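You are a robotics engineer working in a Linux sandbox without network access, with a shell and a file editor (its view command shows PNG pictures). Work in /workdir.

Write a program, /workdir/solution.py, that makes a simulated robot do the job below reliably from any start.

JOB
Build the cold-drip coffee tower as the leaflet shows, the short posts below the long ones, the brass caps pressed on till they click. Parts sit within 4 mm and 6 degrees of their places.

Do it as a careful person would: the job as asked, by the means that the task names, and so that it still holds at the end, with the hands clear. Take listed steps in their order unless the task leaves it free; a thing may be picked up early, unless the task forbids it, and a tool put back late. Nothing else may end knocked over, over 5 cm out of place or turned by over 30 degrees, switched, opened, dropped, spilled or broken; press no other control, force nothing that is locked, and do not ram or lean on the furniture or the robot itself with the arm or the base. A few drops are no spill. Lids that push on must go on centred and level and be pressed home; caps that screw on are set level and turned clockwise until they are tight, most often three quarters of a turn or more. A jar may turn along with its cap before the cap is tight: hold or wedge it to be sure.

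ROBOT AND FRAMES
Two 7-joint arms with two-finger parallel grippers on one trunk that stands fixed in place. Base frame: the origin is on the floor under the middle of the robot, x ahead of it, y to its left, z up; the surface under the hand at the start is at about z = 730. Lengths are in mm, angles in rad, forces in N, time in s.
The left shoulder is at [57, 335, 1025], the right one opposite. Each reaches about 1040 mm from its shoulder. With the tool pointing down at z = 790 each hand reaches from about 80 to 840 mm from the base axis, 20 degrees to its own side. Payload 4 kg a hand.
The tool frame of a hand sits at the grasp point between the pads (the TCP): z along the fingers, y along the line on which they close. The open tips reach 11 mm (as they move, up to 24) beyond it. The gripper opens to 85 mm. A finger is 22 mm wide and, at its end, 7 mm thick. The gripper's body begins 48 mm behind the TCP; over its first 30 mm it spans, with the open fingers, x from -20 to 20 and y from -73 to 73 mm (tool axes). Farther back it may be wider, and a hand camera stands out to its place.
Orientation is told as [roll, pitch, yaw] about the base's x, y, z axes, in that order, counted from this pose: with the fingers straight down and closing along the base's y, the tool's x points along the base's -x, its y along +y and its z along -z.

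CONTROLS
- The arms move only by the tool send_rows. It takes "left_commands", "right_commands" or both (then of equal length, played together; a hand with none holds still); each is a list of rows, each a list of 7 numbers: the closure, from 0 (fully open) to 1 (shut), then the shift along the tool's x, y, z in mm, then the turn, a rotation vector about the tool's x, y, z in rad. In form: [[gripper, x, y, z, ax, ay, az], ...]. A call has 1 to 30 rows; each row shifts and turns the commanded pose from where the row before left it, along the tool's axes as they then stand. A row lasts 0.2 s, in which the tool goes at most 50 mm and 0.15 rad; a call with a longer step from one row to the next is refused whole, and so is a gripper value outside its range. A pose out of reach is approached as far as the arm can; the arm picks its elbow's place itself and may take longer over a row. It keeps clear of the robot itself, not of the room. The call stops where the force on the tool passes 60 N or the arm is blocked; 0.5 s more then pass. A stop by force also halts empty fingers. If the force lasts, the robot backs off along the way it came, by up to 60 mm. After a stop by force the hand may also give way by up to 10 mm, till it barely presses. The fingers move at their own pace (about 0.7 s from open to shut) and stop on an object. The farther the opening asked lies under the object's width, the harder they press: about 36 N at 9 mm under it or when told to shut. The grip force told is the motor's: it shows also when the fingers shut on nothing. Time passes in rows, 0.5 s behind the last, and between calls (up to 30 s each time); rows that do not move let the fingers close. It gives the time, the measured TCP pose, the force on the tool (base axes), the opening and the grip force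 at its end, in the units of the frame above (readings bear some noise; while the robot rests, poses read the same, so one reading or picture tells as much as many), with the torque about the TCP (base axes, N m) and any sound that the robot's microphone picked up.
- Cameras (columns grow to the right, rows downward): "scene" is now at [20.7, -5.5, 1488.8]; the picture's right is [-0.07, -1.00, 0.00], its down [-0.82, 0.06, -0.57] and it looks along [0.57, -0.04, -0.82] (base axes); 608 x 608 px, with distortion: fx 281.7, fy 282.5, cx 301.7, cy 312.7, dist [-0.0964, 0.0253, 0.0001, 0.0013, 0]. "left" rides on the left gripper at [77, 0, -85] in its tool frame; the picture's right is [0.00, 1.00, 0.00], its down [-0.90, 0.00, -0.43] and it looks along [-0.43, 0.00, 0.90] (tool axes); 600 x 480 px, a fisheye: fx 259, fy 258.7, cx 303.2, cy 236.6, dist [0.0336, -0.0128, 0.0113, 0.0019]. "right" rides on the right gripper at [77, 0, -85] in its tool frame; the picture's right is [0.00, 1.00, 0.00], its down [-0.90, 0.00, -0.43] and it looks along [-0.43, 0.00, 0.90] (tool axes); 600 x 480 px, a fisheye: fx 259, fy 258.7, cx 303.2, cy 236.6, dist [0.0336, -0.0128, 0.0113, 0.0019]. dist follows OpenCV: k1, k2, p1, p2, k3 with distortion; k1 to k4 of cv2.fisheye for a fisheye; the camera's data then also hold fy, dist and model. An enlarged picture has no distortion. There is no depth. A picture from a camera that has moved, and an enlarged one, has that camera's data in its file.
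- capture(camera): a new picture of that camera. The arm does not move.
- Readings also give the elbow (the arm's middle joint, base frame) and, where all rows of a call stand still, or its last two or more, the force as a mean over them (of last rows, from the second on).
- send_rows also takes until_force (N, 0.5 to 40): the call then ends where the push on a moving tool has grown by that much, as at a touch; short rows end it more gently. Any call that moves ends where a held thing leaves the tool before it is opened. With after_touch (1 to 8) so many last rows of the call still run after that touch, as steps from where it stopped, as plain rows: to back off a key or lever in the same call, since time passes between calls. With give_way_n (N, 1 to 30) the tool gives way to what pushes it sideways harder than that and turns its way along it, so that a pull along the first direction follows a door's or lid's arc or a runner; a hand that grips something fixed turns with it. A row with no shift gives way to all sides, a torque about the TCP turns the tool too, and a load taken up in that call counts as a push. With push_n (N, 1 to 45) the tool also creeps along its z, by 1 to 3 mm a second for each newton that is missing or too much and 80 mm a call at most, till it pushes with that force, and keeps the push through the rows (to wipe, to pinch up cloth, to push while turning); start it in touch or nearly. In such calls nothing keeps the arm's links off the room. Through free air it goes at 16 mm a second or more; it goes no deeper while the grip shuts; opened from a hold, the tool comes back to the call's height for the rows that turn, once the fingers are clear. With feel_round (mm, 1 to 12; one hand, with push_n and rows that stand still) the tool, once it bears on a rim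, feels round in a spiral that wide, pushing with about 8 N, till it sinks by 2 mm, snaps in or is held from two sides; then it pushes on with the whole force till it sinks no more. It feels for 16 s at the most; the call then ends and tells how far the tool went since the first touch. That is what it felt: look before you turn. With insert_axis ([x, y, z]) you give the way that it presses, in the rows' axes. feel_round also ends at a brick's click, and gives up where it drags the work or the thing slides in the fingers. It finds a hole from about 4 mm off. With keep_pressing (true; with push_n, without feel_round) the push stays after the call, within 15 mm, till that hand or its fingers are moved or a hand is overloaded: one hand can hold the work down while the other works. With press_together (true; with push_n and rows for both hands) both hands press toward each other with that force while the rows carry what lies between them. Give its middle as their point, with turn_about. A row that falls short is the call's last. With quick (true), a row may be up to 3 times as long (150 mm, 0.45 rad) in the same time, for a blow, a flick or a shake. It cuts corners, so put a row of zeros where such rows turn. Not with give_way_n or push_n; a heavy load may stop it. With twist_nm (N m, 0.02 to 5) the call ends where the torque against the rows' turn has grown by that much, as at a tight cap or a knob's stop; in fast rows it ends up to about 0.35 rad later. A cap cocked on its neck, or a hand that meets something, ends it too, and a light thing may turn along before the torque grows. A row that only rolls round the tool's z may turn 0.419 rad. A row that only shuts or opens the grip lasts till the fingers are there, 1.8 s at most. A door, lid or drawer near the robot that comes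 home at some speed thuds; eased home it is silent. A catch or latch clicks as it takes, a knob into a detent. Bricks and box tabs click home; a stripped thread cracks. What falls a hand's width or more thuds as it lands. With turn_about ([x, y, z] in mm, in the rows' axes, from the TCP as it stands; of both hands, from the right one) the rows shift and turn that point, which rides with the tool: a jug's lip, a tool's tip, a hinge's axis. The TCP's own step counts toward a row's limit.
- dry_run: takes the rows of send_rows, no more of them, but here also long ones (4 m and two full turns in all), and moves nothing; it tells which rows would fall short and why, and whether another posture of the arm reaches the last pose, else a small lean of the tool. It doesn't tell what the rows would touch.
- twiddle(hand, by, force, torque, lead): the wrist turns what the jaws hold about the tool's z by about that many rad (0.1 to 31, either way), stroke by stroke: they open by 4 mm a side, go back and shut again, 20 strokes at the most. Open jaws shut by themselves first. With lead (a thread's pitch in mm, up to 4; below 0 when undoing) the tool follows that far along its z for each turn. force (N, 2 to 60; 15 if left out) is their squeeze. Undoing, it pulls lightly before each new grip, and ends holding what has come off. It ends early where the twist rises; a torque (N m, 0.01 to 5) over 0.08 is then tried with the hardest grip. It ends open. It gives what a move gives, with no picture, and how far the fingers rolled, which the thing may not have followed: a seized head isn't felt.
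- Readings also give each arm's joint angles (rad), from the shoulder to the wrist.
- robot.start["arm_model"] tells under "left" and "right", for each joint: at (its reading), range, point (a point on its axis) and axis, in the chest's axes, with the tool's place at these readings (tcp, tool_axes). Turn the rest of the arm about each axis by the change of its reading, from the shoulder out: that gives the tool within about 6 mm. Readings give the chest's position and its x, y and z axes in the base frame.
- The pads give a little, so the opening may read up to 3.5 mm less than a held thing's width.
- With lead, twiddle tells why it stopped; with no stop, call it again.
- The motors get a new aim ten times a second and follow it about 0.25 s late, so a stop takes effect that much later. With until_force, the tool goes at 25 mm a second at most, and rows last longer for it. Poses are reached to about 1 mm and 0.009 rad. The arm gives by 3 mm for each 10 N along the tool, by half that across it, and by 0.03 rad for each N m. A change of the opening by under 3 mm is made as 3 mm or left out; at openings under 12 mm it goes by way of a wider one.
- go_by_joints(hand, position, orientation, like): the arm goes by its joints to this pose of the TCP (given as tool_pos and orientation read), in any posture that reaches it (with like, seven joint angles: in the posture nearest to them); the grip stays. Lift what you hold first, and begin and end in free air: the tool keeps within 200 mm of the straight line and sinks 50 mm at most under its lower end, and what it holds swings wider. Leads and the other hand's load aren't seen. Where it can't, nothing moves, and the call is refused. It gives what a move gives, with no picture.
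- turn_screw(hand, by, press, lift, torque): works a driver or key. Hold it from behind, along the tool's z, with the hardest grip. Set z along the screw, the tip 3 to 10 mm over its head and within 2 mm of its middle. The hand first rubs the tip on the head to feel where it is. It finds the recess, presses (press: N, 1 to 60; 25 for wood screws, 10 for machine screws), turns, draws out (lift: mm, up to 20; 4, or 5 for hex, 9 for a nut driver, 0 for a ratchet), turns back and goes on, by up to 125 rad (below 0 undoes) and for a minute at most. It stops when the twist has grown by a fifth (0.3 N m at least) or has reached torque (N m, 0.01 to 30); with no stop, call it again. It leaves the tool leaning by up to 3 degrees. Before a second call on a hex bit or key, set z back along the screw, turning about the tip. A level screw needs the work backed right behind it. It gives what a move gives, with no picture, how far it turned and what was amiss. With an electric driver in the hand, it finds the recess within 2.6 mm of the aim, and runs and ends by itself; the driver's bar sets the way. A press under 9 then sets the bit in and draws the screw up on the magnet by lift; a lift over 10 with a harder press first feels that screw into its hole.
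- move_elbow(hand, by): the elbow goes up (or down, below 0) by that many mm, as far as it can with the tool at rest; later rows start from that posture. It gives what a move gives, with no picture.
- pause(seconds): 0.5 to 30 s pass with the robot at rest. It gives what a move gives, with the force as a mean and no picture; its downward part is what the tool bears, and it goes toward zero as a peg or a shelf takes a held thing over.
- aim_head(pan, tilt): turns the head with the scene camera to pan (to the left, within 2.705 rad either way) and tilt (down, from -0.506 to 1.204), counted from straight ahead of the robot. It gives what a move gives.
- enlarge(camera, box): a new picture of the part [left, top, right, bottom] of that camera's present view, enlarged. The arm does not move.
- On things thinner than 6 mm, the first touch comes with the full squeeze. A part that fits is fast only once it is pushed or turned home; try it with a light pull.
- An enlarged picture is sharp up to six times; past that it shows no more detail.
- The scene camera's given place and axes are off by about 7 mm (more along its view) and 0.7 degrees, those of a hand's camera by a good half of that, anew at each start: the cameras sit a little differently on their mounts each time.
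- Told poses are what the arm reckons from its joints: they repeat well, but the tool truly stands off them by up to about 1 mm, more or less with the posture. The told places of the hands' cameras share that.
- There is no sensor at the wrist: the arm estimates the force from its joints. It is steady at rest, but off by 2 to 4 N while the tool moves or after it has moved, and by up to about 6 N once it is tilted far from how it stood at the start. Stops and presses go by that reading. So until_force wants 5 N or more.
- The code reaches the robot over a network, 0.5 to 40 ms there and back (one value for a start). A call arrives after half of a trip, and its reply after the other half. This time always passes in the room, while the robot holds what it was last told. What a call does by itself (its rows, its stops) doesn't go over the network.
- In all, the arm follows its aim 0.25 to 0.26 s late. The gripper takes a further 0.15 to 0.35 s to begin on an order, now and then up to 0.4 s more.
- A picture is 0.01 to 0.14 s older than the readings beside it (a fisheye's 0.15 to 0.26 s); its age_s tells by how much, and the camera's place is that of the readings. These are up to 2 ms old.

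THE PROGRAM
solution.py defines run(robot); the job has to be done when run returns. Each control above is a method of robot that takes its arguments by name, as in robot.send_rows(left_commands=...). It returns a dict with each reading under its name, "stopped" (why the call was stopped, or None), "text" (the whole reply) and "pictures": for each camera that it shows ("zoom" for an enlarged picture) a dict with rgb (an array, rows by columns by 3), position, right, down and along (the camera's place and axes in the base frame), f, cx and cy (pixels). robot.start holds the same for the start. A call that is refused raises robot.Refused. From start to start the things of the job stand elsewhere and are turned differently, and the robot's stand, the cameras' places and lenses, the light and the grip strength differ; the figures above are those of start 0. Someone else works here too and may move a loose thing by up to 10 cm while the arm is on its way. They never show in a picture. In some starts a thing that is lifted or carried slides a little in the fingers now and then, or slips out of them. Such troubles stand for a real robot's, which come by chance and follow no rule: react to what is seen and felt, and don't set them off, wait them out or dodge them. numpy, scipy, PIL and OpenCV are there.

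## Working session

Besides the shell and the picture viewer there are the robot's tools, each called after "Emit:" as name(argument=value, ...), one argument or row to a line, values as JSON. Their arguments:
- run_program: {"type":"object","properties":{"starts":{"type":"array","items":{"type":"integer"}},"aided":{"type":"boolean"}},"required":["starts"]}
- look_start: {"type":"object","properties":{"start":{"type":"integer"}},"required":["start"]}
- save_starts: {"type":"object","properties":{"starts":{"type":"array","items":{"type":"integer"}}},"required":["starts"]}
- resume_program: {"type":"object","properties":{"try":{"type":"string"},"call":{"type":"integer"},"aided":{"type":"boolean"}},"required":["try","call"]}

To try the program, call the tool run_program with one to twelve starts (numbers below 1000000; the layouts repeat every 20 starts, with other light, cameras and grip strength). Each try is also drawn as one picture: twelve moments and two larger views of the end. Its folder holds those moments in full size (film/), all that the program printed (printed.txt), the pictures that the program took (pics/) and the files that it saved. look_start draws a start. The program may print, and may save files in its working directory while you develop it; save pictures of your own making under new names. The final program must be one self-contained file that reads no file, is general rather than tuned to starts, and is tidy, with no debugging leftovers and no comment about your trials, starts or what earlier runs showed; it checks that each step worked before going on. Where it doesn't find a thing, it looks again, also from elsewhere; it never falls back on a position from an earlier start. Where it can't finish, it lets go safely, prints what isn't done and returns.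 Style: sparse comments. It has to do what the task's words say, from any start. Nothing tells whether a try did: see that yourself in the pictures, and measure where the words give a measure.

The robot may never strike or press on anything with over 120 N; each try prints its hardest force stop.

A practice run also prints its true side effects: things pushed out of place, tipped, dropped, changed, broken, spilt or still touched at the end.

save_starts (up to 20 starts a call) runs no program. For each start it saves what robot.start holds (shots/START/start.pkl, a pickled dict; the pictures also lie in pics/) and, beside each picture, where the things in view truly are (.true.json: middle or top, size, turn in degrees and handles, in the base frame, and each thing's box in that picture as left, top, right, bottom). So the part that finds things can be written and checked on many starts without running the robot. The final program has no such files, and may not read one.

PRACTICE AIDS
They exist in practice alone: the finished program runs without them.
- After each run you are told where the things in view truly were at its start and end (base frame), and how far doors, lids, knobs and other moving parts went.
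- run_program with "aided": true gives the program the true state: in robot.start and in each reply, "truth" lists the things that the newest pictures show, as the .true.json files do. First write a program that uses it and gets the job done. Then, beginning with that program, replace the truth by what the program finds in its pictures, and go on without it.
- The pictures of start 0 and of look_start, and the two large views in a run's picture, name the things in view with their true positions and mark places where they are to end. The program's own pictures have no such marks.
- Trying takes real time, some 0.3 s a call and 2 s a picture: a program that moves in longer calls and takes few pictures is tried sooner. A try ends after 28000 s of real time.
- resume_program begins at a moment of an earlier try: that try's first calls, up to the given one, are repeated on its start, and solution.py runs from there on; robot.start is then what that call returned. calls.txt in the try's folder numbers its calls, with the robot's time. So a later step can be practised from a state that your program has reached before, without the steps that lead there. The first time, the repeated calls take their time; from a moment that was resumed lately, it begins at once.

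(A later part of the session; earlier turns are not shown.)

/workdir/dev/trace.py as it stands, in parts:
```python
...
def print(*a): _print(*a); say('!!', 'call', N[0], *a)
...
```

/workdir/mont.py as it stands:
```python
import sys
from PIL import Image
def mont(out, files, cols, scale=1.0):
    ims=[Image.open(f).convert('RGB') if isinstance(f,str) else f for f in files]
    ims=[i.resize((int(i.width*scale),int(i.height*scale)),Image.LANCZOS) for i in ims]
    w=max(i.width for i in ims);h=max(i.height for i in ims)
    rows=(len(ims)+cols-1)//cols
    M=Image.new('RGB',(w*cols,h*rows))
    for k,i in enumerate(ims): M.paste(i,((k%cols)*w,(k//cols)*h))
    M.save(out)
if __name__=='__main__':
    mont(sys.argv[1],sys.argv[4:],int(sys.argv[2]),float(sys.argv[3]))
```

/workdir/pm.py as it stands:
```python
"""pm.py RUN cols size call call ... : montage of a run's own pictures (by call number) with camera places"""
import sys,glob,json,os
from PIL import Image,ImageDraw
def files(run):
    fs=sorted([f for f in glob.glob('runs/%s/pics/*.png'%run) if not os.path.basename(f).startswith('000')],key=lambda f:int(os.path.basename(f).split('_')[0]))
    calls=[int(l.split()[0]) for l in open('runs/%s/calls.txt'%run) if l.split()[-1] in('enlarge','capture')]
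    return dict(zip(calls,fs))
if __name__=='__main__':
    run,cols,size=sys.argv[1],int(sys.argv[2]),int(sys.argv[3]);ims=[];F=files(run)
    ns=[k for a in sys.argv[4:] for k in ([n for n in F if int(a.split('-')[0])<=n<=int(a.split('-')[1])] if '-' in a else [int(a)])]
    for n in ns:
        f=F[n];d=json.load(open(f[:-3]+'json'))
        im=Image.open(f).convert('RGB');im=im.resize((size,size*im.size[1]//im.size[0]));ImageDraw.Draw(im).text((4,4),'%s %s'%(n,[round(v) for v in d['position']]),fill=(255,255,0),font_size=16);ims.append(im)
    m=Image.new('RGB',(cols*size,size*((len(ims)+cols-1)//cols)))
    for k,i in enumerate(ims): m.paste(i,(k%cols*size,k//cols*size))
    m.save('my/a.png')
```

```bash
cd /workdir; cat src/6_robot.py src/7_planning.py
```

```text
# ---------------------------------------------------------------- driving the arms

SWIVELS = (-0.7, -0.35, 0.0, 0.3, 0.6, 0.9)


class Link:
    """The robot and its latest readings."""

    def __init__(self, robot):
        self.robot, self.now, self.cameras = robot, dict(robot.start), dict(robot.start['pictures'])
        self.heard = []

    def call(self, control, **arguments):
        try:
            reply = getattr(self.robot, control)(**arguments)
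        except self.robot.Refused as refusal:
            raise Refusal(f'{control} was refused: {refusal}')
        self.now.update(reply)
        self.heard += re.findall(r'\w+', ' '.join(re.findall(r'heard:(.*)', reply['text'])))
        return reply

    def capture(self, camera):
        return self.call('capture', camera=camera)['pictures'][camera]

    def enlarge(self, camera, centre, size):
        """A square enlargement, moved as far as needed to lie within the camera's picture."""
        whole = np.array(self.cameras[camera]['rgb'].shape[1::-1])
        size = min(size, whole.min())
        corner = np.clip(centre - size / 2, 0, whole - size)
        box = [int(v) for v in (*corner, *(corner + size))]
        return self.call('enlarge', camera=camera, box=box)['pictures']['zoom']


class Arm:
    def __init__(self, link, name, room):
        self.link, self.name, self.room, self.other = link, name, room, None
        self.side = 1 if name == 'left' else -1
        self.rest = np.array([-0.2 if name == 'left' else 0.05, 0.2, 0, 1.25, 0, 0.7, 1.2])
        self.fix, self.calibrated = np.zeros(6), False
        self.mounts = [inverse(self.tool) @ View(link.cameras[name], self.fix).told]
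        self.aim, self.opening = self.tool, FULL_GAP
        self.load = self.hold = self.grip = None        # the part in the fingers, its pose in the tool frame, its grip

    def reading(self, what):
        return np.array(self.link.now[f'{self.name}_{what}'], float)

    @property
    def tool(self):
        axes = Rotation.from_euler('xyz', self.reading('orientation')).as_matrix() @ FINGERS_DOWN
        return pose(self.reading('tool_pos'), axes)

    @property
    def q(self):
        return self.reading('joint angles')

    @property
    def gap(self):
        return float(self.reading('finger_gap'))

    @property
    def mount(self):
        """The camera's told pose in the tool frame, averaged over all pictures."""
        mean = np.mean(self.mounts, 0)
        return pose(mean[:3, 3], Rotation.from_matrix(mean[:3, :3]).as_matrix())

    def balls(self):
        return hand_balls(self.gap, self.load and moved_balls(self.hold, self.load.shape.balls()))

    def obstacles(self, *but, top=True):
        """The room and the other arm in its rest posture."""
        tool, joints = forward(self.other.side, self.other.rest)
        hand = np.vstack([BODY_BALLS[BODY_BALLS[:, 3] > 21], [(0, y, -30, 55) for y in (-25, 25)]])
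        return self.room.obstacles(*but, arms=np.vstack([moved_balls(tool, hand), np.c_[link_balls(joints)]]), top=top)

    def postures(self, paths, obstacles, near=None):
        """For each path of tool poses the cost and joint angles of the best posture along it."""
        swivel, sign = (values.reshape(-1, 1, 1) for values in np.meshgrid(SWIVELS, (1, -1)))
        q = backward(self.side, np.broadcast_to(paths, (len(sign), *paths.shape)), swivel, sign)
        cost = (awkwardness(q) + 1.5 * (swivel - 0.1) ** 2 + 0.5 * (sign < 0)).max(-1)
        cost[~(np.abs(np.diff(q, axis=-2)).sum(-2).max(-1) < 1.2)] = np.inf
        fit = np.isfinite(cost)
        if fit.any():
            room = obstacles.link_clearance(forward(self.side, q[fit])[1]).min(-1)
            cost[fit] += np.where(room > 15, np.maximum(0, 45 - room) / 4, np.inf) \
                + 0.3 * np.abs(q[fit][:, 0] - self.rest) @ [1, 1, 1, 0, 1, 0, 0.5]
            cost[fit] += 0 if near is None else 8 * np.abs(q[fit][:, 0] - near).max(1)
        best = cost.argmin(0), np.arange(len(paths))
        return cost[best], np.nan_to_num(q[best])

    def pinch(self, tool):
        """The point at which the fingers hold the load."""
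        return tool[:3, 3] + tool[:3, 2] * (tip_reach(self.gap) - self.grip.depth)

    def check_load(self):
        """Notices a load that has left the fingers, or has slid on till they caught it where it is narrower."""
        part, told = self.load, 'left the tool' in str(self.link.now.get('stopped'))
        if not part or (abs(self.gap - self.grip.width) < 7 and not told):
            return
        self.load, believed = None, self.tool @ self.hold
        self.link.call('pause', seconds=1)
        if self.gap > 4 and self.reading('grasp_force') > 10:
            frame = self.find_load(part)
            if np.linalg.norm((frame - part.frame)[:3, 3]) > 8:
                self.load, self.grip, self.hold = part, replace(self.grip, width=self.gap), inverse(self.tool) @ frame
                sag = part.shape.lowest(believed) - part.shape.lowest(frame)
                self.glide(raised(self.aim, max(sag, 0)), 5, until_force=10)
                raise Trouble(f'the {part.shape.name} slid in the fingers')
            self.open_to(self.grip.opening)
            believed = frame
        part.frame, part.held, part.lost = believed, False, True
        raise Trouble(f'the {part.shape.name} slipped out of the fingers')

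    def find_load(self, part):
        """The pose of a part that has slid along its axis and swung between the pads."""
        shape, others, pinch = part.shape, self.room.standing(), pose(self.pinch(pose()))
        swings = pinch @ pose(axes=turn(1, np.arange(-7, 8) * 0.08)) @ inverse(pinch)
        holds = (swings[:, None] @ self.hold @ pose(np.outer(np.arange(-80, 81, 4), UP))).reshape(-1, 4, 4)
        misfit = np.abs(shape.pinched_width(holds, self.gap) - self.gap - 1)
        holds = holds[misfit < misfit.min() + 3]
        view = self.look(np.vstack([surround(part, 5, self.tool @ hold) for hold in holds]))
        pivot = view.tool @ pinch
        in_pads = level_grid(6, 2)[:, [0, 2, 1]] @ pivot[:3, :3].T
        frames = search(shape, view.tool @ holds, in_pads, view, 2, others, count=6)
        return best_fit(refine(shape, frame, [view], (2, 0.5, 2, 0.01, 0.04, 0), pivot, others) for frame in frames)[0]

    def jump(self, tool, like, splits=4):
        """One move by the joints; one that is refused is made in halves, and a short one by rows."""
        angles = Rotation.from_matrix(tool[:3, :3] @ FINGERS_DOWN).as_euler('xyz')
        try:
            reply = self.link.call('go_by_joints', hand=self.name, position=tool[:3, 3].tolist(),
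                                   orientation=angles.tolist(), like=like.tolist())
        except Refusal:
            if np.abs(like - self.q).max() < 0.2:
                return self.move(tool)
            if not splits:
                raise
            halfway = (self.q + like) / 2
            self.jump(forward(self.side, halfway)[0], halfway, splits - 1)
            return self.jump(tool, like, splits - 1)
        self.aim = self.tool if reply['stopped'] else tool
        self.check_load()
        if reply['stopped']:
            raise Trouble(f'the {self.name} arm was stopped: {reply["stopped"]}')

    def travel(self, goal, tool=None):
        """Goes to a posture along a clear route."""
        self.other.park()
        self.follow(goal, tool)

    def follow(self, goal, tool=None):
        route = find_route(self.side, self.q, goal, self.balls(), self.obstacles(), self.rest, self.load is not None)
        legs = [q for a, b in zip(route, route[1:]) for q in short_legs(self.side, a, b)]
        for q in legs:
            self.jump(tool if q is legs[-1] and tool is not None else forward(self.side, q)[0], q)

    def park(self):
        if np.abs(self.q - self.rest).max() > 0.15:
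            self.follow(self.rest)

    def rows(self, steps, **options):
        rows = [[1 - self.opening / FULL_GAP, *map(float, step)] for step in steps]
        return self.link.call('send_rows', **{f'{self.name}_commands': rows}, **options)

    def glide(self, goal, stride=15.0, **options):
        """Moves straight to a tool pose; tells whether it got there without a stop."""
        shift, swing = goal[:3, 3] - self.aim[:3, 3], rotation_between(self.aim, goal)
        count = int(min(max(np.linalg.norm(shift) / stride, np.linalg.norm(swing) / 0.06) + 1, 30))
        axes = [self.aim[:3, :3] @ Rotation.from_rotvec(swing * k / count).as_matrix() for k in range(count)]
        reply = self.rows([np.r_[shift @ a, swing] / count for a in axes], **options)
        self.aim = self.tool if reply['stopped'] else goal
        self.check_load()
        return not reply['stopped']

    def move(self, goal, stride=15.0):
        if not self.glide(goal, stride):
            raise Trouble(f'the {self.name} hand met something')

    def relax(self):
        """Stops pressing on whatever the hand bears on."""
        self.glide(self.tool)

    def open_to(self, gap):
        self.opening = float(np.clip(gap, 0, FULL_GAP))
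        self.rows(np.zeros((1, 6)))

    def look(self, points=None, settle=True):
        """A view from the hand's camera, enlarged to the given points; its tool is the hand's exact pose."""
        if settle:
            time.sleep(0.5)
        if points is None:
            picture = self.link.capture(self.name)
        else:
            whole = View(self.link.cameras[self.name], self.fix)
            whole.frame = self.tool @ self.mount @ nudge(self.fix)
            pixels = np.clip(whole.project(points), 0, whole.image.shape[1::-1])
            low, high = pixels.min(0), pixels.max(0)
            picture = self.link.enlarge(self.name, (low + high) / 2, max(*(high - low), 100))
        view = View(picture, self.fix, moved_balls(self.tool, finger_balls(self.gap)))
        self.mounts.append(inverse(self.tool) @ view.told)
        view.tool = view.told @ inverse(self.mount)
        self.check_load()
        return view


def surround(part, margin, frame=None):
    """Points round a part, to frame a picture of it."""
    rims = [circle(radius + margin, z, 30)[0]
            for radius, low, high in part.shape.hull for z in (low - margin / 2, high + margin / 2)]
    return carry(part.frame if frame is None else frame, np.vstack(rims))


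def calibrate(sightings, sigmas, part_sigma):
    """The camera's fix that best explains sightings (view, part, pose as seen); the parts are moved too."""
    parts = list({part: 0 for _, part, _ in sightings})
    marks = []
    for view, part, seen in sightings:
        points, tangents = outline(part.shape, seen, view, spacing=20)
        pixels, normals = in_picture(view, seen, points, tangents)
        marks.append((view, parts.index(part), points, pixels, normals, view.scale(seen[:3, 3])))

    def placed(x, k):
        dx, dy, yaw = x[6 + 3 * k:9 + 3 * k] * part_sigma
        return shifted(parts[k].frame, [dx, dy, 0]) @ spun(yaw / 60)

    def misses(x):
        for view, k, points, pixels, normals, scale in marks:
            view.frame = view.told @ nudge(x[:6] * sigmas)
            yield ((view.project(carry(placed(x, k), points)) - pixels) * normals).sum(1) / scale

    def costs(x, slack):
        softened = [miss / (1 + (miss / slack) ** 2) ** 0.25 * 15 / len(miss) ** 0.5 for miss in misses(x)]
        return np.concatenate([x] + softened)

    x = np.zeros(6 + 3 * len(parts))
    for slack in (10, 0.4):
        x = least_squares(costs, x, args=(slack,)).x
    error = np.median(np.abs(np.concatenate(list(misses(x)))))
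    return x[:6] * sigmas, {part: placed(x, k) for k, part in enumerate(parts)}, error


# ---------------------------------------------------------------- choosing a grasp

@dataclass(eq=False)
class Grip:
    width: float
    height: float           # of the grasp point on the part's axis
    depth: float            # how far the finger tips reach past that point
    leans: tuple            # angles in degrees between the fingers and the axis
    spare: float = 7        # room on each side of the open fingers
    offset: float = 0       # of the grasp point to the side of the axis
    cost: float = 0
    twist: float = 0        # about the fingers; a quarter turn has them close on the part's ends

    @property
    def opening(self):
        return min(self.width + 2 * self.spare, FULL_GAP)

    def tool(self, lean, spin):
        """The tool's pose in the part's frame."""
        return pose([0, self.offset, self.height], leaning(0, np.radians(lean), spin + self.twist)) \
            @ pose([0, 0, self.depth - tip_reach(self.width)])


GRIPS = {
    SHORT_POST: [Grip(20, 82, 14, (20, 30, 40, 60, 75)), Grip(20, 75, 5, (70, 60), cost=8)],
    LONG_POST: [Grip(20, 118, 14, (20, 30, 40, 60, 75)), Grip(20, 105, 5, (70, 60), cost=8)],
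    CARAFE: [Grip(68, 24, 10, (55, 65, 45)), Grip(47.5, 80, 10, (30, 20, 45, 60, 90), cost=5)],
    CYLINDER: [Grip(54, 70, 14, (35, 25, 45, 60, 75))],
    FILTER: [Grip(14, 78, 7, (20, 10, 30, 45), spare=6), Grip(14, 78, 2, (60, 75), spare=6, cost=12)],
    VALVE: [Grip(52, 42, 6, (25, 35, 15, 45), spare=6), Grip(52, 46, 5, (60,), spare=6, cost=8)],
    FLASK: [Grip(71, 56, 10, (60, 70, 80)), Grip(43, 108, 6, (35, 45, 25, 60), cost=5)],
    STOPPER: [Grip(14, 25, 4.5, (30, 20, 40), spare=6), Grip(50, 12, 5, (45, 60, 75), cost=8)],
    CAP: [Grip(19, 16.5, 5, (70, 80, 60), spare=6)],
    SHELF: [Grip(68, 1 + 11 * np.sin(np.radians(lean)), 0, (lean,), spare=9, offset=offset, cost=lean / 5)
            for lean in (0, 6, 12, 18, 24, 30) for offset in (-51, 51)],
}
# Where else the fingers can close on a part that only has to be moved on the table: widths and heights.
WAISTS = {
    SHORT_POST: [(20, h) for h in (12, 35, 60, 88)], LONG_POST: [(20, h) for h in (12, 45, 75, 100, 128)],
    CARAFE: [(68, 14), (68, 24), (47.5, 80)], CYLINDER: [(54, h) for h in (25, 50, 75)],
    FILTER: [(14, 78), (46, 2)], VALVE: [(52, 37), (52, 43), (38, 25)], FLASK: [(71, 46), (71, 58), (43, 106)],
    STOPPER: [(50, 11), (14, 25), (37, 2)], CAP: [(19, h) for h in (2, 9, 15, 21)], SHELF: [],
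}
END_GRIPS = {CAP: [Grip(26.5, 13.2, depth, (90,), offset=offset, cost=10 + abs(offset), twist=np.pi / 2)
                   for depth in (5, 2.5) for offset in (0, -6, 6)]}
SPINS = np.arange(24) * np.pi / 12
LOOK_BACK, LEAVE_BACK, LIFT, HOVER = 80.0, 60.0, 60.0, 22.0
DETOUR_COST = 12


def fits_round(shape, grip, lean):
    """Whether the hand can come in and close so without meeting the part elsewhere."""
    tools = np.array([grip.tool(lean, spin) for spin in (0, np.pi)])
    way_in = np.concatenate([backed(tools, distance) for distance in (0, 15, 30, 45)])
    return shape.solid.hand_clearance(way_in, hand_balls(grip.opening)).min() > 1.5 \
        and shape.solid.hand_clearance(tools, hand_balls(grip.width)).min() > -1.5


@cache
def grips_for(shape, final):
    """The grips that put a part on the tower, or else all that can move it."""
    grips = GRIPS[shape] + ([] if final else END_GRIPS.get(shape, []))
    for width, height in () if final else WAISTS[shape]:
        for depth, cost in ((3 + width / 9, 5), (1, 11)):
            grip = Grip(width, height, depth, (), cost=cost + abs(height - shape.height / 2) / 12)
            grips += [replace(grip, leans=(lean,)) for lean in range(15, 180, 15) if fits_round(shape, grip, lean)]
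    return grips + [replace(grip, spare=3, cost=grip.cost + 10) for grip in grips if not shape.flat]


@dataclass
class Seat:
    """Where a part is to go: its pose there, how deep it goes in, and the parts that take it."""
    frame: np.ndarray
    depth: float
    takers: list
    mouth: np.ndarray       # points on the rims or pins that it has to meet
    cost: float = 0

    def holds(self, part, slack):
        return np.linalg.norm((part.frame - self.frame)[:3, 3]) < slack and part.frame[2, 2] > 0.99


@dataclass
class Plan:
    cost: float
    taking_cost: float
    arm: Arm
    grip: Grip
    on_part: np.ndarray     # the tool's pose in the part's frame
    posture: np.ndarray     # for the look before the grasp
    seat: Seat = None


def backed(tool, distance):
    return tool @ pose([0, 0, -distance])


def crowding(obstacles, paths, balls, least=2.0):
    """A cost for how near the hand comes to things along each path."""
    room = obstacles.hand_clearance(paths, balls).min(-1)
    return np.where(room > least, 12 * np.maximum(0, 1 - room / 22) ** 2, np.inf)


def path_costs(arm, paths, balls, obstacles, allowed=True):
    """The cost and first posture for each path of tool poses."""
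    cost, q = np.where(allowed, np.zeros(len(paths)), np.inf), np.zeros((len(paths), 7))
    some = np.flatnonzero(cost < np.inf)
    if len(some):
        cost[some], postures = arm.postures(paths[some][:, [0, len(paths[0]) // 2, -1]], obstacles)
        q[some], some = postures[:, 0], some[cost[some] < np.inf]
    if len(some):
        cost[some] += crowding(obstacles, paths[some], balls)
    return cost, q


def clears_table(tools, grip):
    half = grip.opening / 2 + 6
    tips = np.array([(x, y, tip_reach(grip.width)) for x in (-11, 11) for y in (-half, half)])
    rest = hand_balls(grip.opening)[PAD_BALLS:]
    return (carry(tools, tips)[..., 2].min(-1) > TABLE_Z + 0.6) \
        & ((carry(tools, rest[:, :3])[..., 2] - rest[:, 3]).min(-1) > TABLE_Z + 5)


def lifted(arm, part, grip, tools):
    """Where the hand takes a part first: straight up, or back as well if it lies under something."""
    up = raised(tools, LIFT)
    if not is_lying(part.frame) or not up.size:
        return up
    room = arm.obstacles(part, top=False).hand_clearance(np.stack([(tools + up) / 2, up]), hand_balls(grip.opening))
    return np.where(room.min(0)[..., None, None] > 6, up, raised(backed(tools, LIFT), 12))


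def taking(arm, part, grip, on_part):
    """Costs and first postures for taking a part with the tool at these poses on it."""
    tools = part.frame @ on_part
    allowed, out = clears_table(tools, grip), tools.copy()
    out[allowed] = lifted(arm, part, grip, tools[allowed])
    paths = np.stack([backed(tools, LOOK_BACK), backed(tools, LOOK_BACK / 3), tools, (2 * tools + out) / 3, out], 1)
    return path_costs(arm, paths, hand_balls(grip.opening), arm.obstacles(part, top=False), allowed)


def placing(arm, part, grip, hold, seat):
    """Costs, first postures and the part's spins for all ways to set a part so held on its seat."""
    spins = SPINS[::8] if part.shape is SHELF else SPINS
    tools = seat.frame @ spun(spins) @ inverse(hold)
    paths = np.stack([raised(tools, seat.depth + HOVER), raised(tools, seat.depth / 2), tools,
                      backed(tools, LEAVE_BACK / 3), backed(tools, LEAVE_BACK)], 1)
    obstacles = arm.obstacles(part, *[taker for taker, _ in seat.takers if taker.shape is not BASE], top=False)
    return *path_costs(arm, paths, hand_balls(grip.opening), obstacles, clears_table(raised(tools, 2), grip)), spins


def ways_to_take(arms, part, final, attempt=0):
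    """Plans without a seat, the best one for each grip; failed attempts shuffle their costs."""
    plans, rng = [], np.random.default_rng(attempt)
    spins = (np.pi,) if part.shape is CAP and final else (np.pi, 0)
    for arm, grip in product(arms, grips_for(part.shape, final)):
        across = max(0, -arm.side * part.frame[1, 3]) / 60
        for (rank, lean), spin in product(enumerate(grip.leans), spins):
            on_part = spun(SPINS) @ grip.tool(lean, spin)
            first, q = taking(arm, part, grip, on_part)
            cost = first + grip.cost + rank + across + 6 * (spin == 0) + 3 * attempt * rng.random(len(SPINS))
            alike = [np.arange(k, len(SPINS), 8) for k in range(8)] if part.shape is SHELF else [np.arange(len(SPINS))]
            for k in [some[cost[some].argmin()] for some in alike if cost[some].min() < np.inf]:
                plans.append(Plan(cost[k], first[k], arm, grip, on_part[k], q[k]))
    return plans


def best_plan(ways, part, seats, limit=np.inf):
    """The cheapest way to take a part and set it on one of the seats, if there is one under the limit."""
    best = None
    for way, seat in sorted(product(ways, seats), key=lambda pair: pair[0].cost + pair[1].cost):
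        if way.cost + seat.cost + 2 > limit:
            break
        cost = way.cost + seat.cost + placing(way.arm, part, way.grip, inverse(way.on_part), seat)[0].min()
        if cost < limit:
            best, limit = replace(way, cost=cost, seat=seat), cost
    return best


def table_seat(frame, cost=0):
    return Seat(frame, 34, [], frame[None, :3, 3], cost)


def spare_seats(room, part):
    """Roomy spots on the table for a part, best standing, or else with its top toward the robot."""
    frame, (deep, wide) = room.table
    grid = product(np.arange(80 - deep, -40, 20), np.arange(130 - wide, wide - 80, 20), [0])
    spots = carry(frame, np.array(list(grid)))
    space = room.obstacles(part, top=False).distance(spots + 15 * UP) - part.shape.radius
    worth = np.minimum(space, 80) - np.abs(spots[:, 0] - 540) / 10 - np.abs(np.abs(spots[:, 1]) - 230) / 15 \
        + np.minimum(np.linalg.norm(spots - room.base.frame[:3, 3], axis=1), 260) / 5
    best = [np.where(side * spots[:, 1] > 0, worth, -999).argmax() for side in (1, -1)]
    best = sorted([k for k in best if space[k] > 15], key=lambda k: -worth[k])
    rests = resting_poses(part.shape)[part.shape is CAP:]
    rests += [tipped(part.shape, 1.45)] if part.shape in (VALVE, STOPPER) else []
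    return [table_seat(shifted(spun(np.pi + yaw) @ rest, spots[k]), 4 * tilt_of(rest) + 4 * abs(yaw) + rank)
            for rest in rests[:1 if part.shape.flat else None] for yaw in ((0, 1.4, -1.4) if is_lying(rest) else (0,))
            for rank, k in enumerate(best)]


def onward_cost(arms, part, spare, seat):
    """What it would cost to bring a part from a spare seat to its own."""
    frame, part.frame = part.frame, spare.frame
    plan = best_plan(ways_to_take(arms, part, True), part, [seat])
    part.frame = frame
    return plan.cost if plan else 60 + 20 * tilt_of(spare.frame) + 200 * (np.abs(frame - spare.frame).max() < 25)


def plan_move(arms, part, seat, attempt=0):
    """The best way to bring a part to its seat, or else, or if it has none, to a spare one."""
    plan = seat and best_plan(ways_to_take(arms, part, True, attempt), part, [seat])
    if not plan or plan.cost > DETOUR_COST + 18:
        ways, spares = ways_to_take(arms, part, False, attempt), spare_seats(arms[0].room, part)
        for spare in spares if ways and seat else ():
            spare.cost += DETOUR_COST + onward_cost(arms, part, spare, seat)
        plan = best_plan(ways, part, spares, plan.cost if plan else np.inf) or plan
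    if not plan:
        raise Cornered(f'no hand can take the {part.shape.name} there')
    return plan


def blocking(arms, part, seat):
    """The loose neighbour that has to go before a cornered part can be taken."""
    loose = [p for p in arms[0].room.standing(part)
             if p.shape is not BASE and not p.built and np.linalg.norm(p.middle - part.middle) < 110 + p.shape.size]
    loose.sort(key=lambda p: np.linalg.norm(p.middle - part.middle) - p.shape.size)
    try:
        for neighbour in loose[:4]:
            neighbour.lost = True
            with suppress(Cornered):
                plan_move(arms, part, seat)
                return neighbour
    finally:
        for neighbour in loose:
            neighbour.lost = False
    raise Cornered(f'no hand can take the {part.shape.name} there')


def peeking(arm, goal, seat, posture):
    """A tool pose near the one over the seat from which the camera sees the seat past the held part."""
    over, shape = raised(goal, seat.depth + HOVER) @ inverse(arm.hold), arm.load.shape
    shifts = np.array([turn(2, way) @ [far * (shape.radius + 12), 0, high] for way in SPINS[::2]
                       for far in (0.4, 0.8, 1.3, 1.8) for high in (0, 40)])
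    tools, balls, obstacles = shifted(over, shifts), arm.balls(), arm.obstacles()
    eyes = (tools @ arm.mount)[:, :3, 3]
    seen = np.mean([in_sight(eye, seat.mouth, moved_balls(tool, balls))
                    & ~hidden(seat.mouth, eye, [Part(shape, tool @ arm.hold)]) for eye, tool in zip(eyes, tools)], 1)
    paths = np.stack([tools, shifted(over, shifts / 2)], 1)
    cost, q = arm.postures(paths, obstacles, near=posture)
    cost += crowding(obstacles, paths, balls, least=5) / 2 + np.linalg.norm(shifts, axis=1) / 15 - 25 * seen
    return (tools[cost.argmin()], q[cost.argmin(), 0]) if cost.min() < np.inf else (over, posture)
```

```bash
cd /workdir; awk '$1>=315 && $1<=345' runs/042_start146/calls.txt | tr '\n' ';'; python pm.py 042_start146 4 400 320-350
```

```text
315 608.7 s go_by_joints;316 610.2 s go_by_joints;317 610.7 s enlarge;318 612.6 s send_rows;319 614.2 s go_by_joints;320 614.7 s enlarge;321 616.2 s go_by_joints;322 618.1 s send_rows;323 618.8 s send_rows;324 619.4 s enlarge;325 621.2 s send_rows;326 623.1 s send_rows;327 623.6 s enlarge;328 628.0 s go_by_joints;329 630.5 s go_by_joints;330 632.0 s send_rows;331 632.6 s enlarge;332 634.8 s send_rows;333 635.4 s enlarge;334 637.3 s send_rows;335 639.1 s send_rows;336 639.7 s enlarge;337 642.1 s send_rows;338 642.7 s enlarge;339 652.6 s go_by_joints;340 653.9 s go_by_joints;341 655.4 s pause;342 657.4 s pause;343 660.5 s go_by_joints;344 661.5 s aim_head;345 662.0 s capture;
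```

View /workdir/my/a.png

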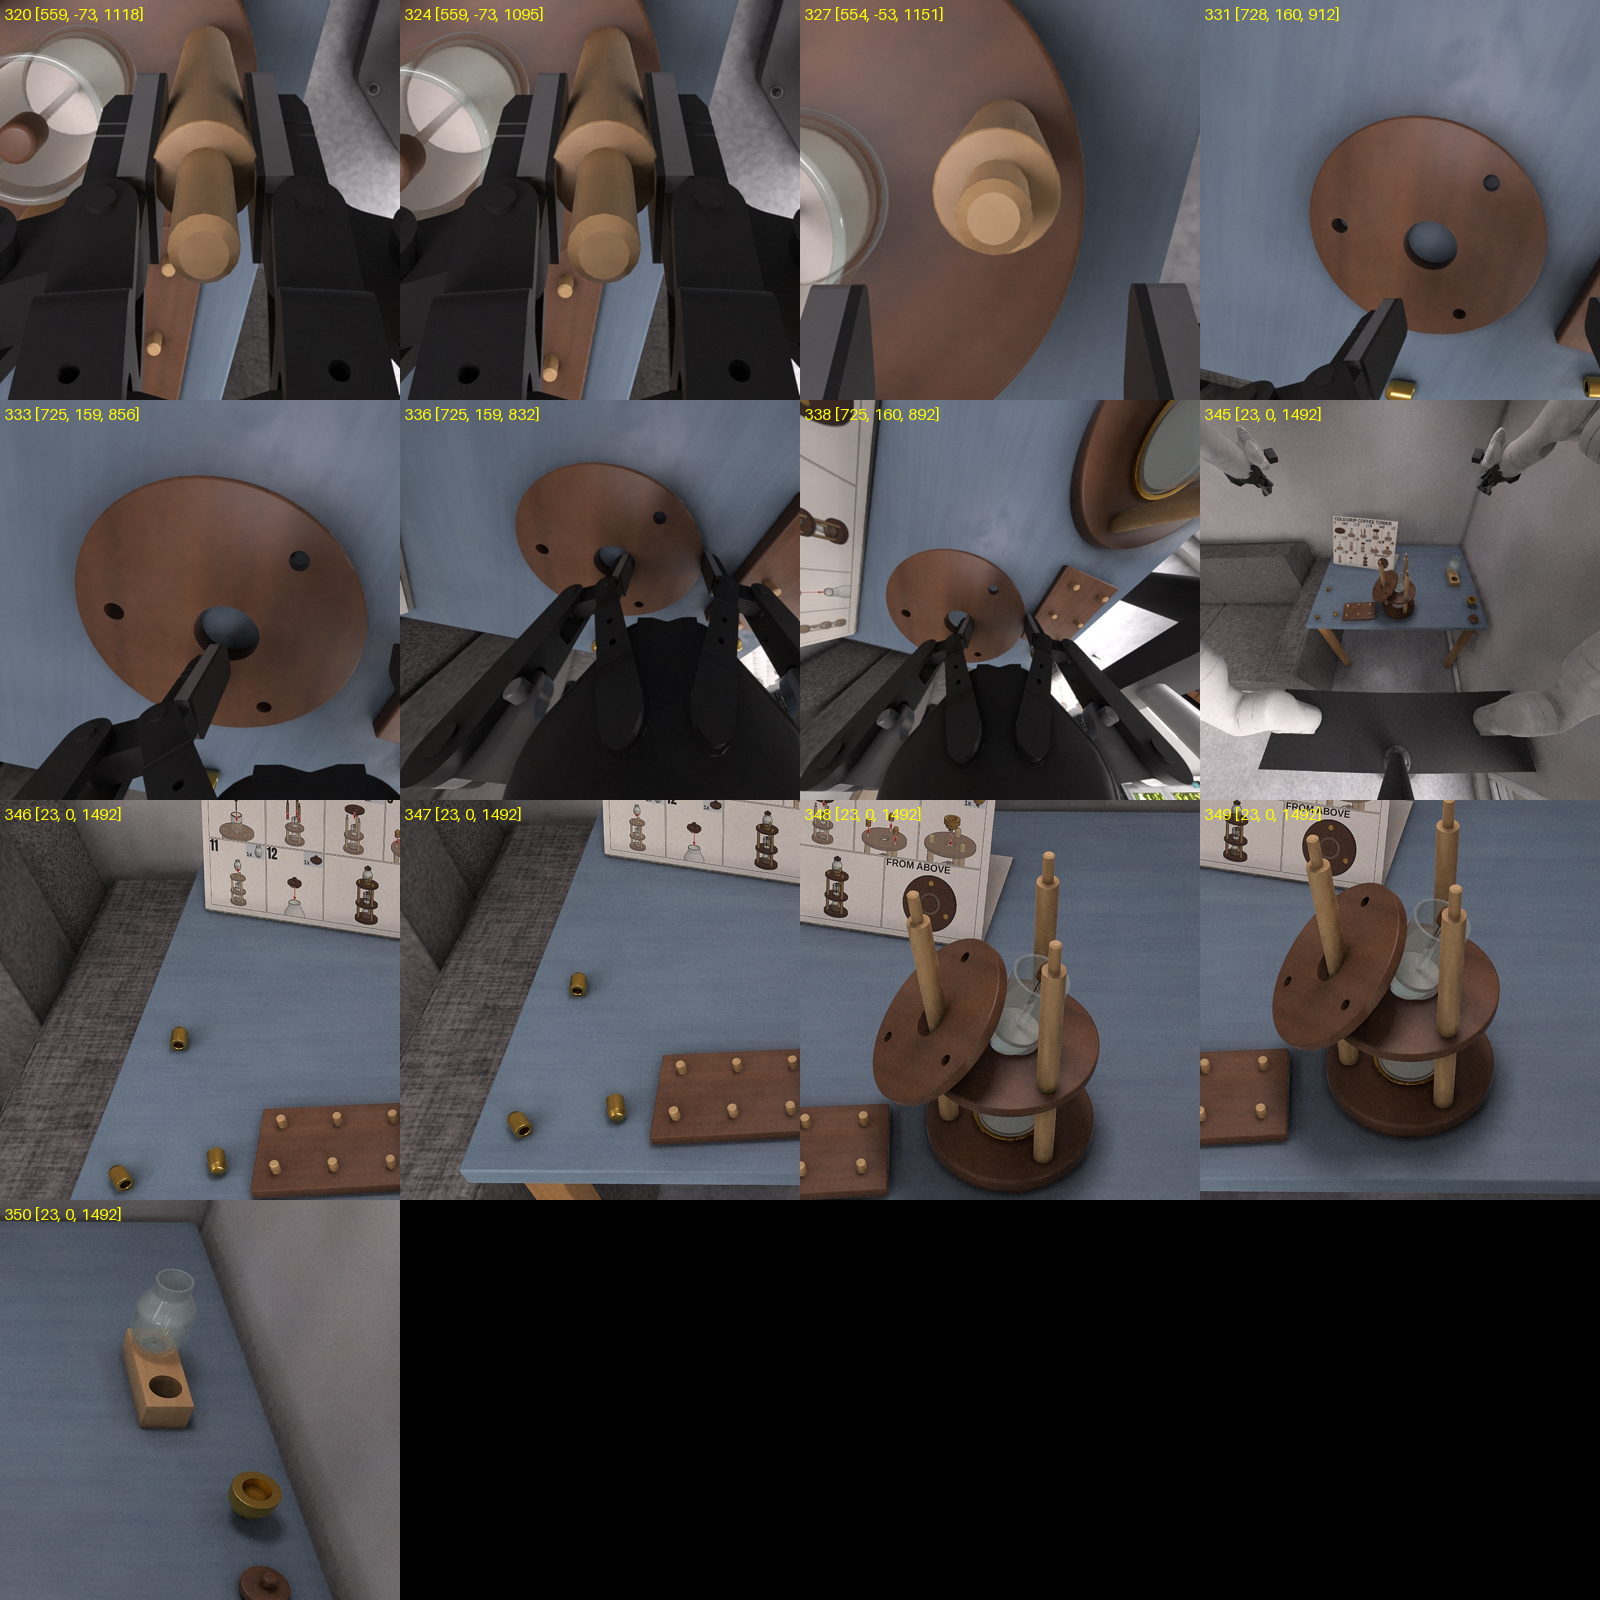

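```bash
cd /workdir; python - <<'E'
from PIL import Image
import glob
for r in (135,):
    im=Image.open(f'runs/042_start{r}/film.png');print(im.size)
    for f in sorted(glob.glob(f'runs/042_start{r}/film/*')): print(f,Image.open(f).size)
E
for r in 135 136 137 138 139 140 141 142 143 144 145; do echo $r $(tail -1 runs/042_start$r/printed.txt) $(tail -1 runs/042_start$r/calls.txt); done
```

```text
(1280, 1000)
runs/042_start135/film/00_0s.png (640, 400)
runs/042_start135/film/01_41s.png (640, 400)
runs/042_start135/film/02_77s.png (640, 400)
runs/042_start135/film/03_130s.png (640, 400)
runs/042_start135/film/04_187s.png (640, 400)
runs/042_start135/film/05_272s.png (640, 400)
runs/042_start135/film/06_340s.png (640, 400)
runs/042_start135/film/07_473s.png (640, 400)
runs/042_start135/film/08_653s.png (640, 400)
runs/042_start135/film/09_862s.png (640, 400)
runs/042_start135/film/10_957s.png (640, 400)
runs/042_start135/film/11_1104s.png (640, 400)
135 The tower is built. 546 1104.1 s go_by_joints
136 The tower is built. 569 1217.0 s go_by_joints
137 The tower is built. 542 1104.2 s go_by_joints
138 The tower is built. 546 1171.5 s go_by_joints
139 The tower is built. 482 973.3 s go_by_joints
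140 The tower is built. 565 1193.3 s go_by_joints
141 The tower is built. 494 1006.6 s go_by_joints
142 The tower is built. 498 1008.5 s go_by_joints
143 The tower is built. 551 1156.2 s go_by_joints
144 The tower is built. 497 996.5 s go_by_joints
145 The tower is built. 615 1311.7 s go_by_joints
```

View /workdir/runs/042_start145/film.png

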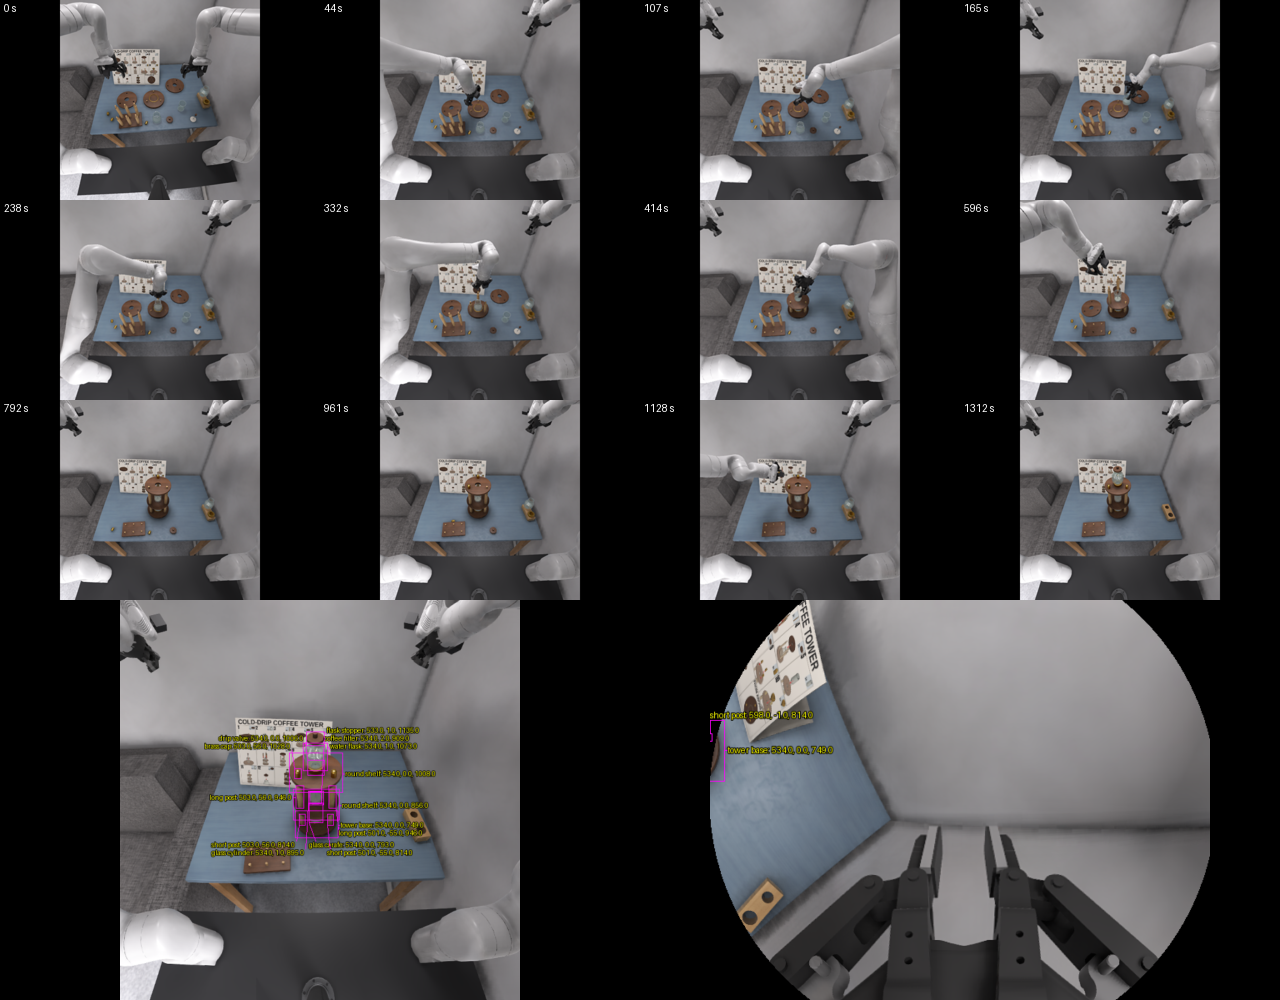

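```bash
cd /workdir; python - <<'E'
from pm import files
from PIL import Image,ImageDraw
ims=[]
for r in range(135,146):
    F=files(f'042_start{r}');ks=sorted(F)
    for k in (ks[-17],ks[-12],ks[-4],ks[-1]):
        im=Image.open(F[k]).convert('RGB').resize((230,230));ImageDraw.Draw(im).text((3,3),f'{r}:{k}',fill=(255,255,0),font_size=14);ims.append(im)
from mont import mont
mont('my/a.png',ims,8)
E
```

```text
(no output)
```

View /workdir/my/a.png

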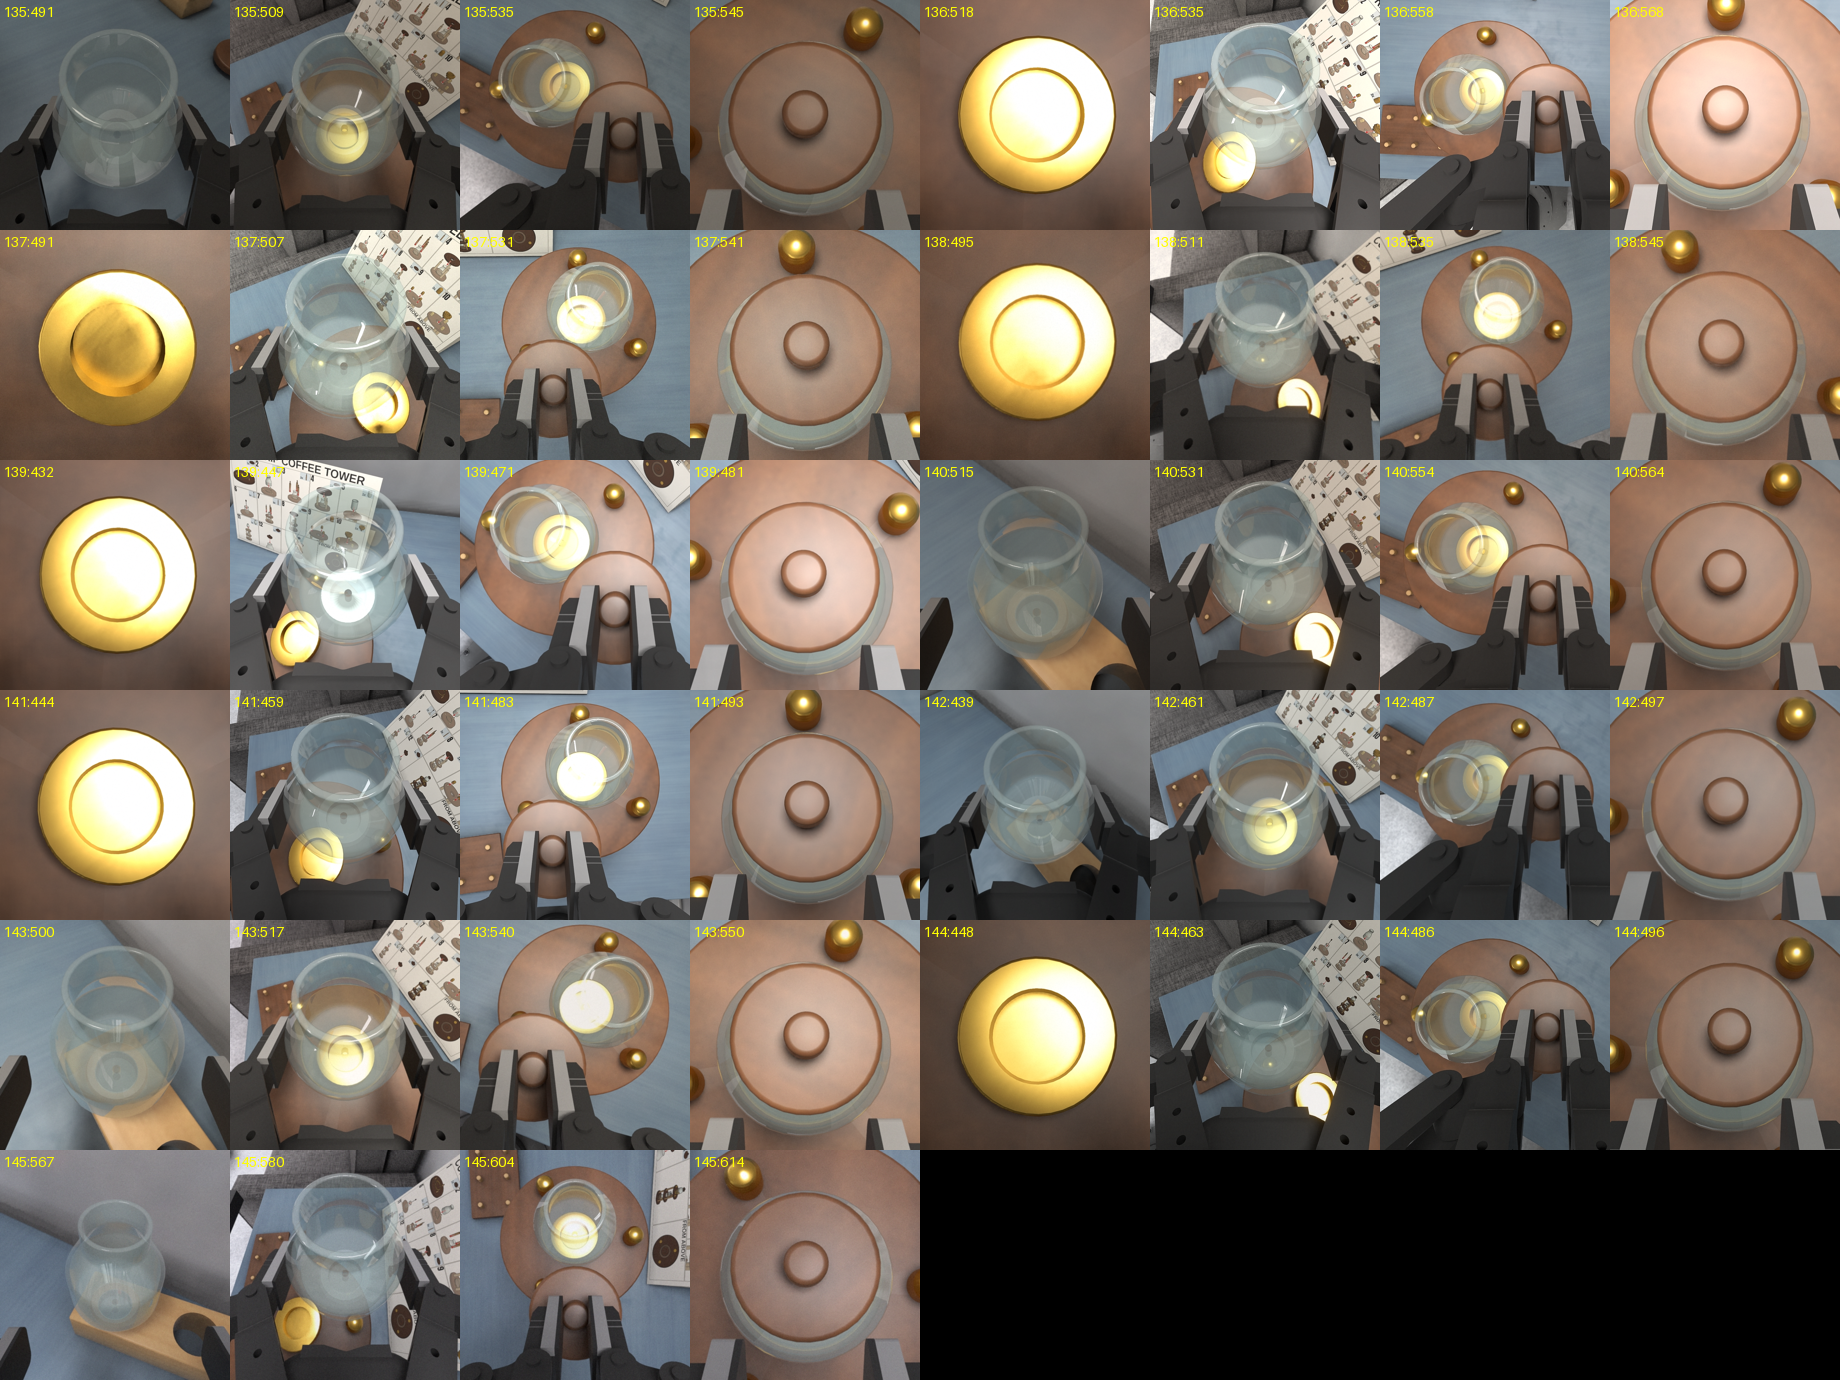

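```bash
cd /workdir; python - <<'E'
from pm import files
from PIL import Image,ImageDraw
import glob
ims=[]
for r in range(135,146):
    f=sorted(glob.glob(f'runs/042_start{r}/film/*'))[-1]
    im=Image.open(f).convert('RGB').crop((180,100,470,310)).resize((580,420),Image.LANCZOS);ImageDraw.Draw(im).text((3,3),f'{r}',fill=(255,255,0),font_size=16);ims.append(im)
from mont import mont
mont('my/a.png',ims,3)
E
```

```text
(no output)
```

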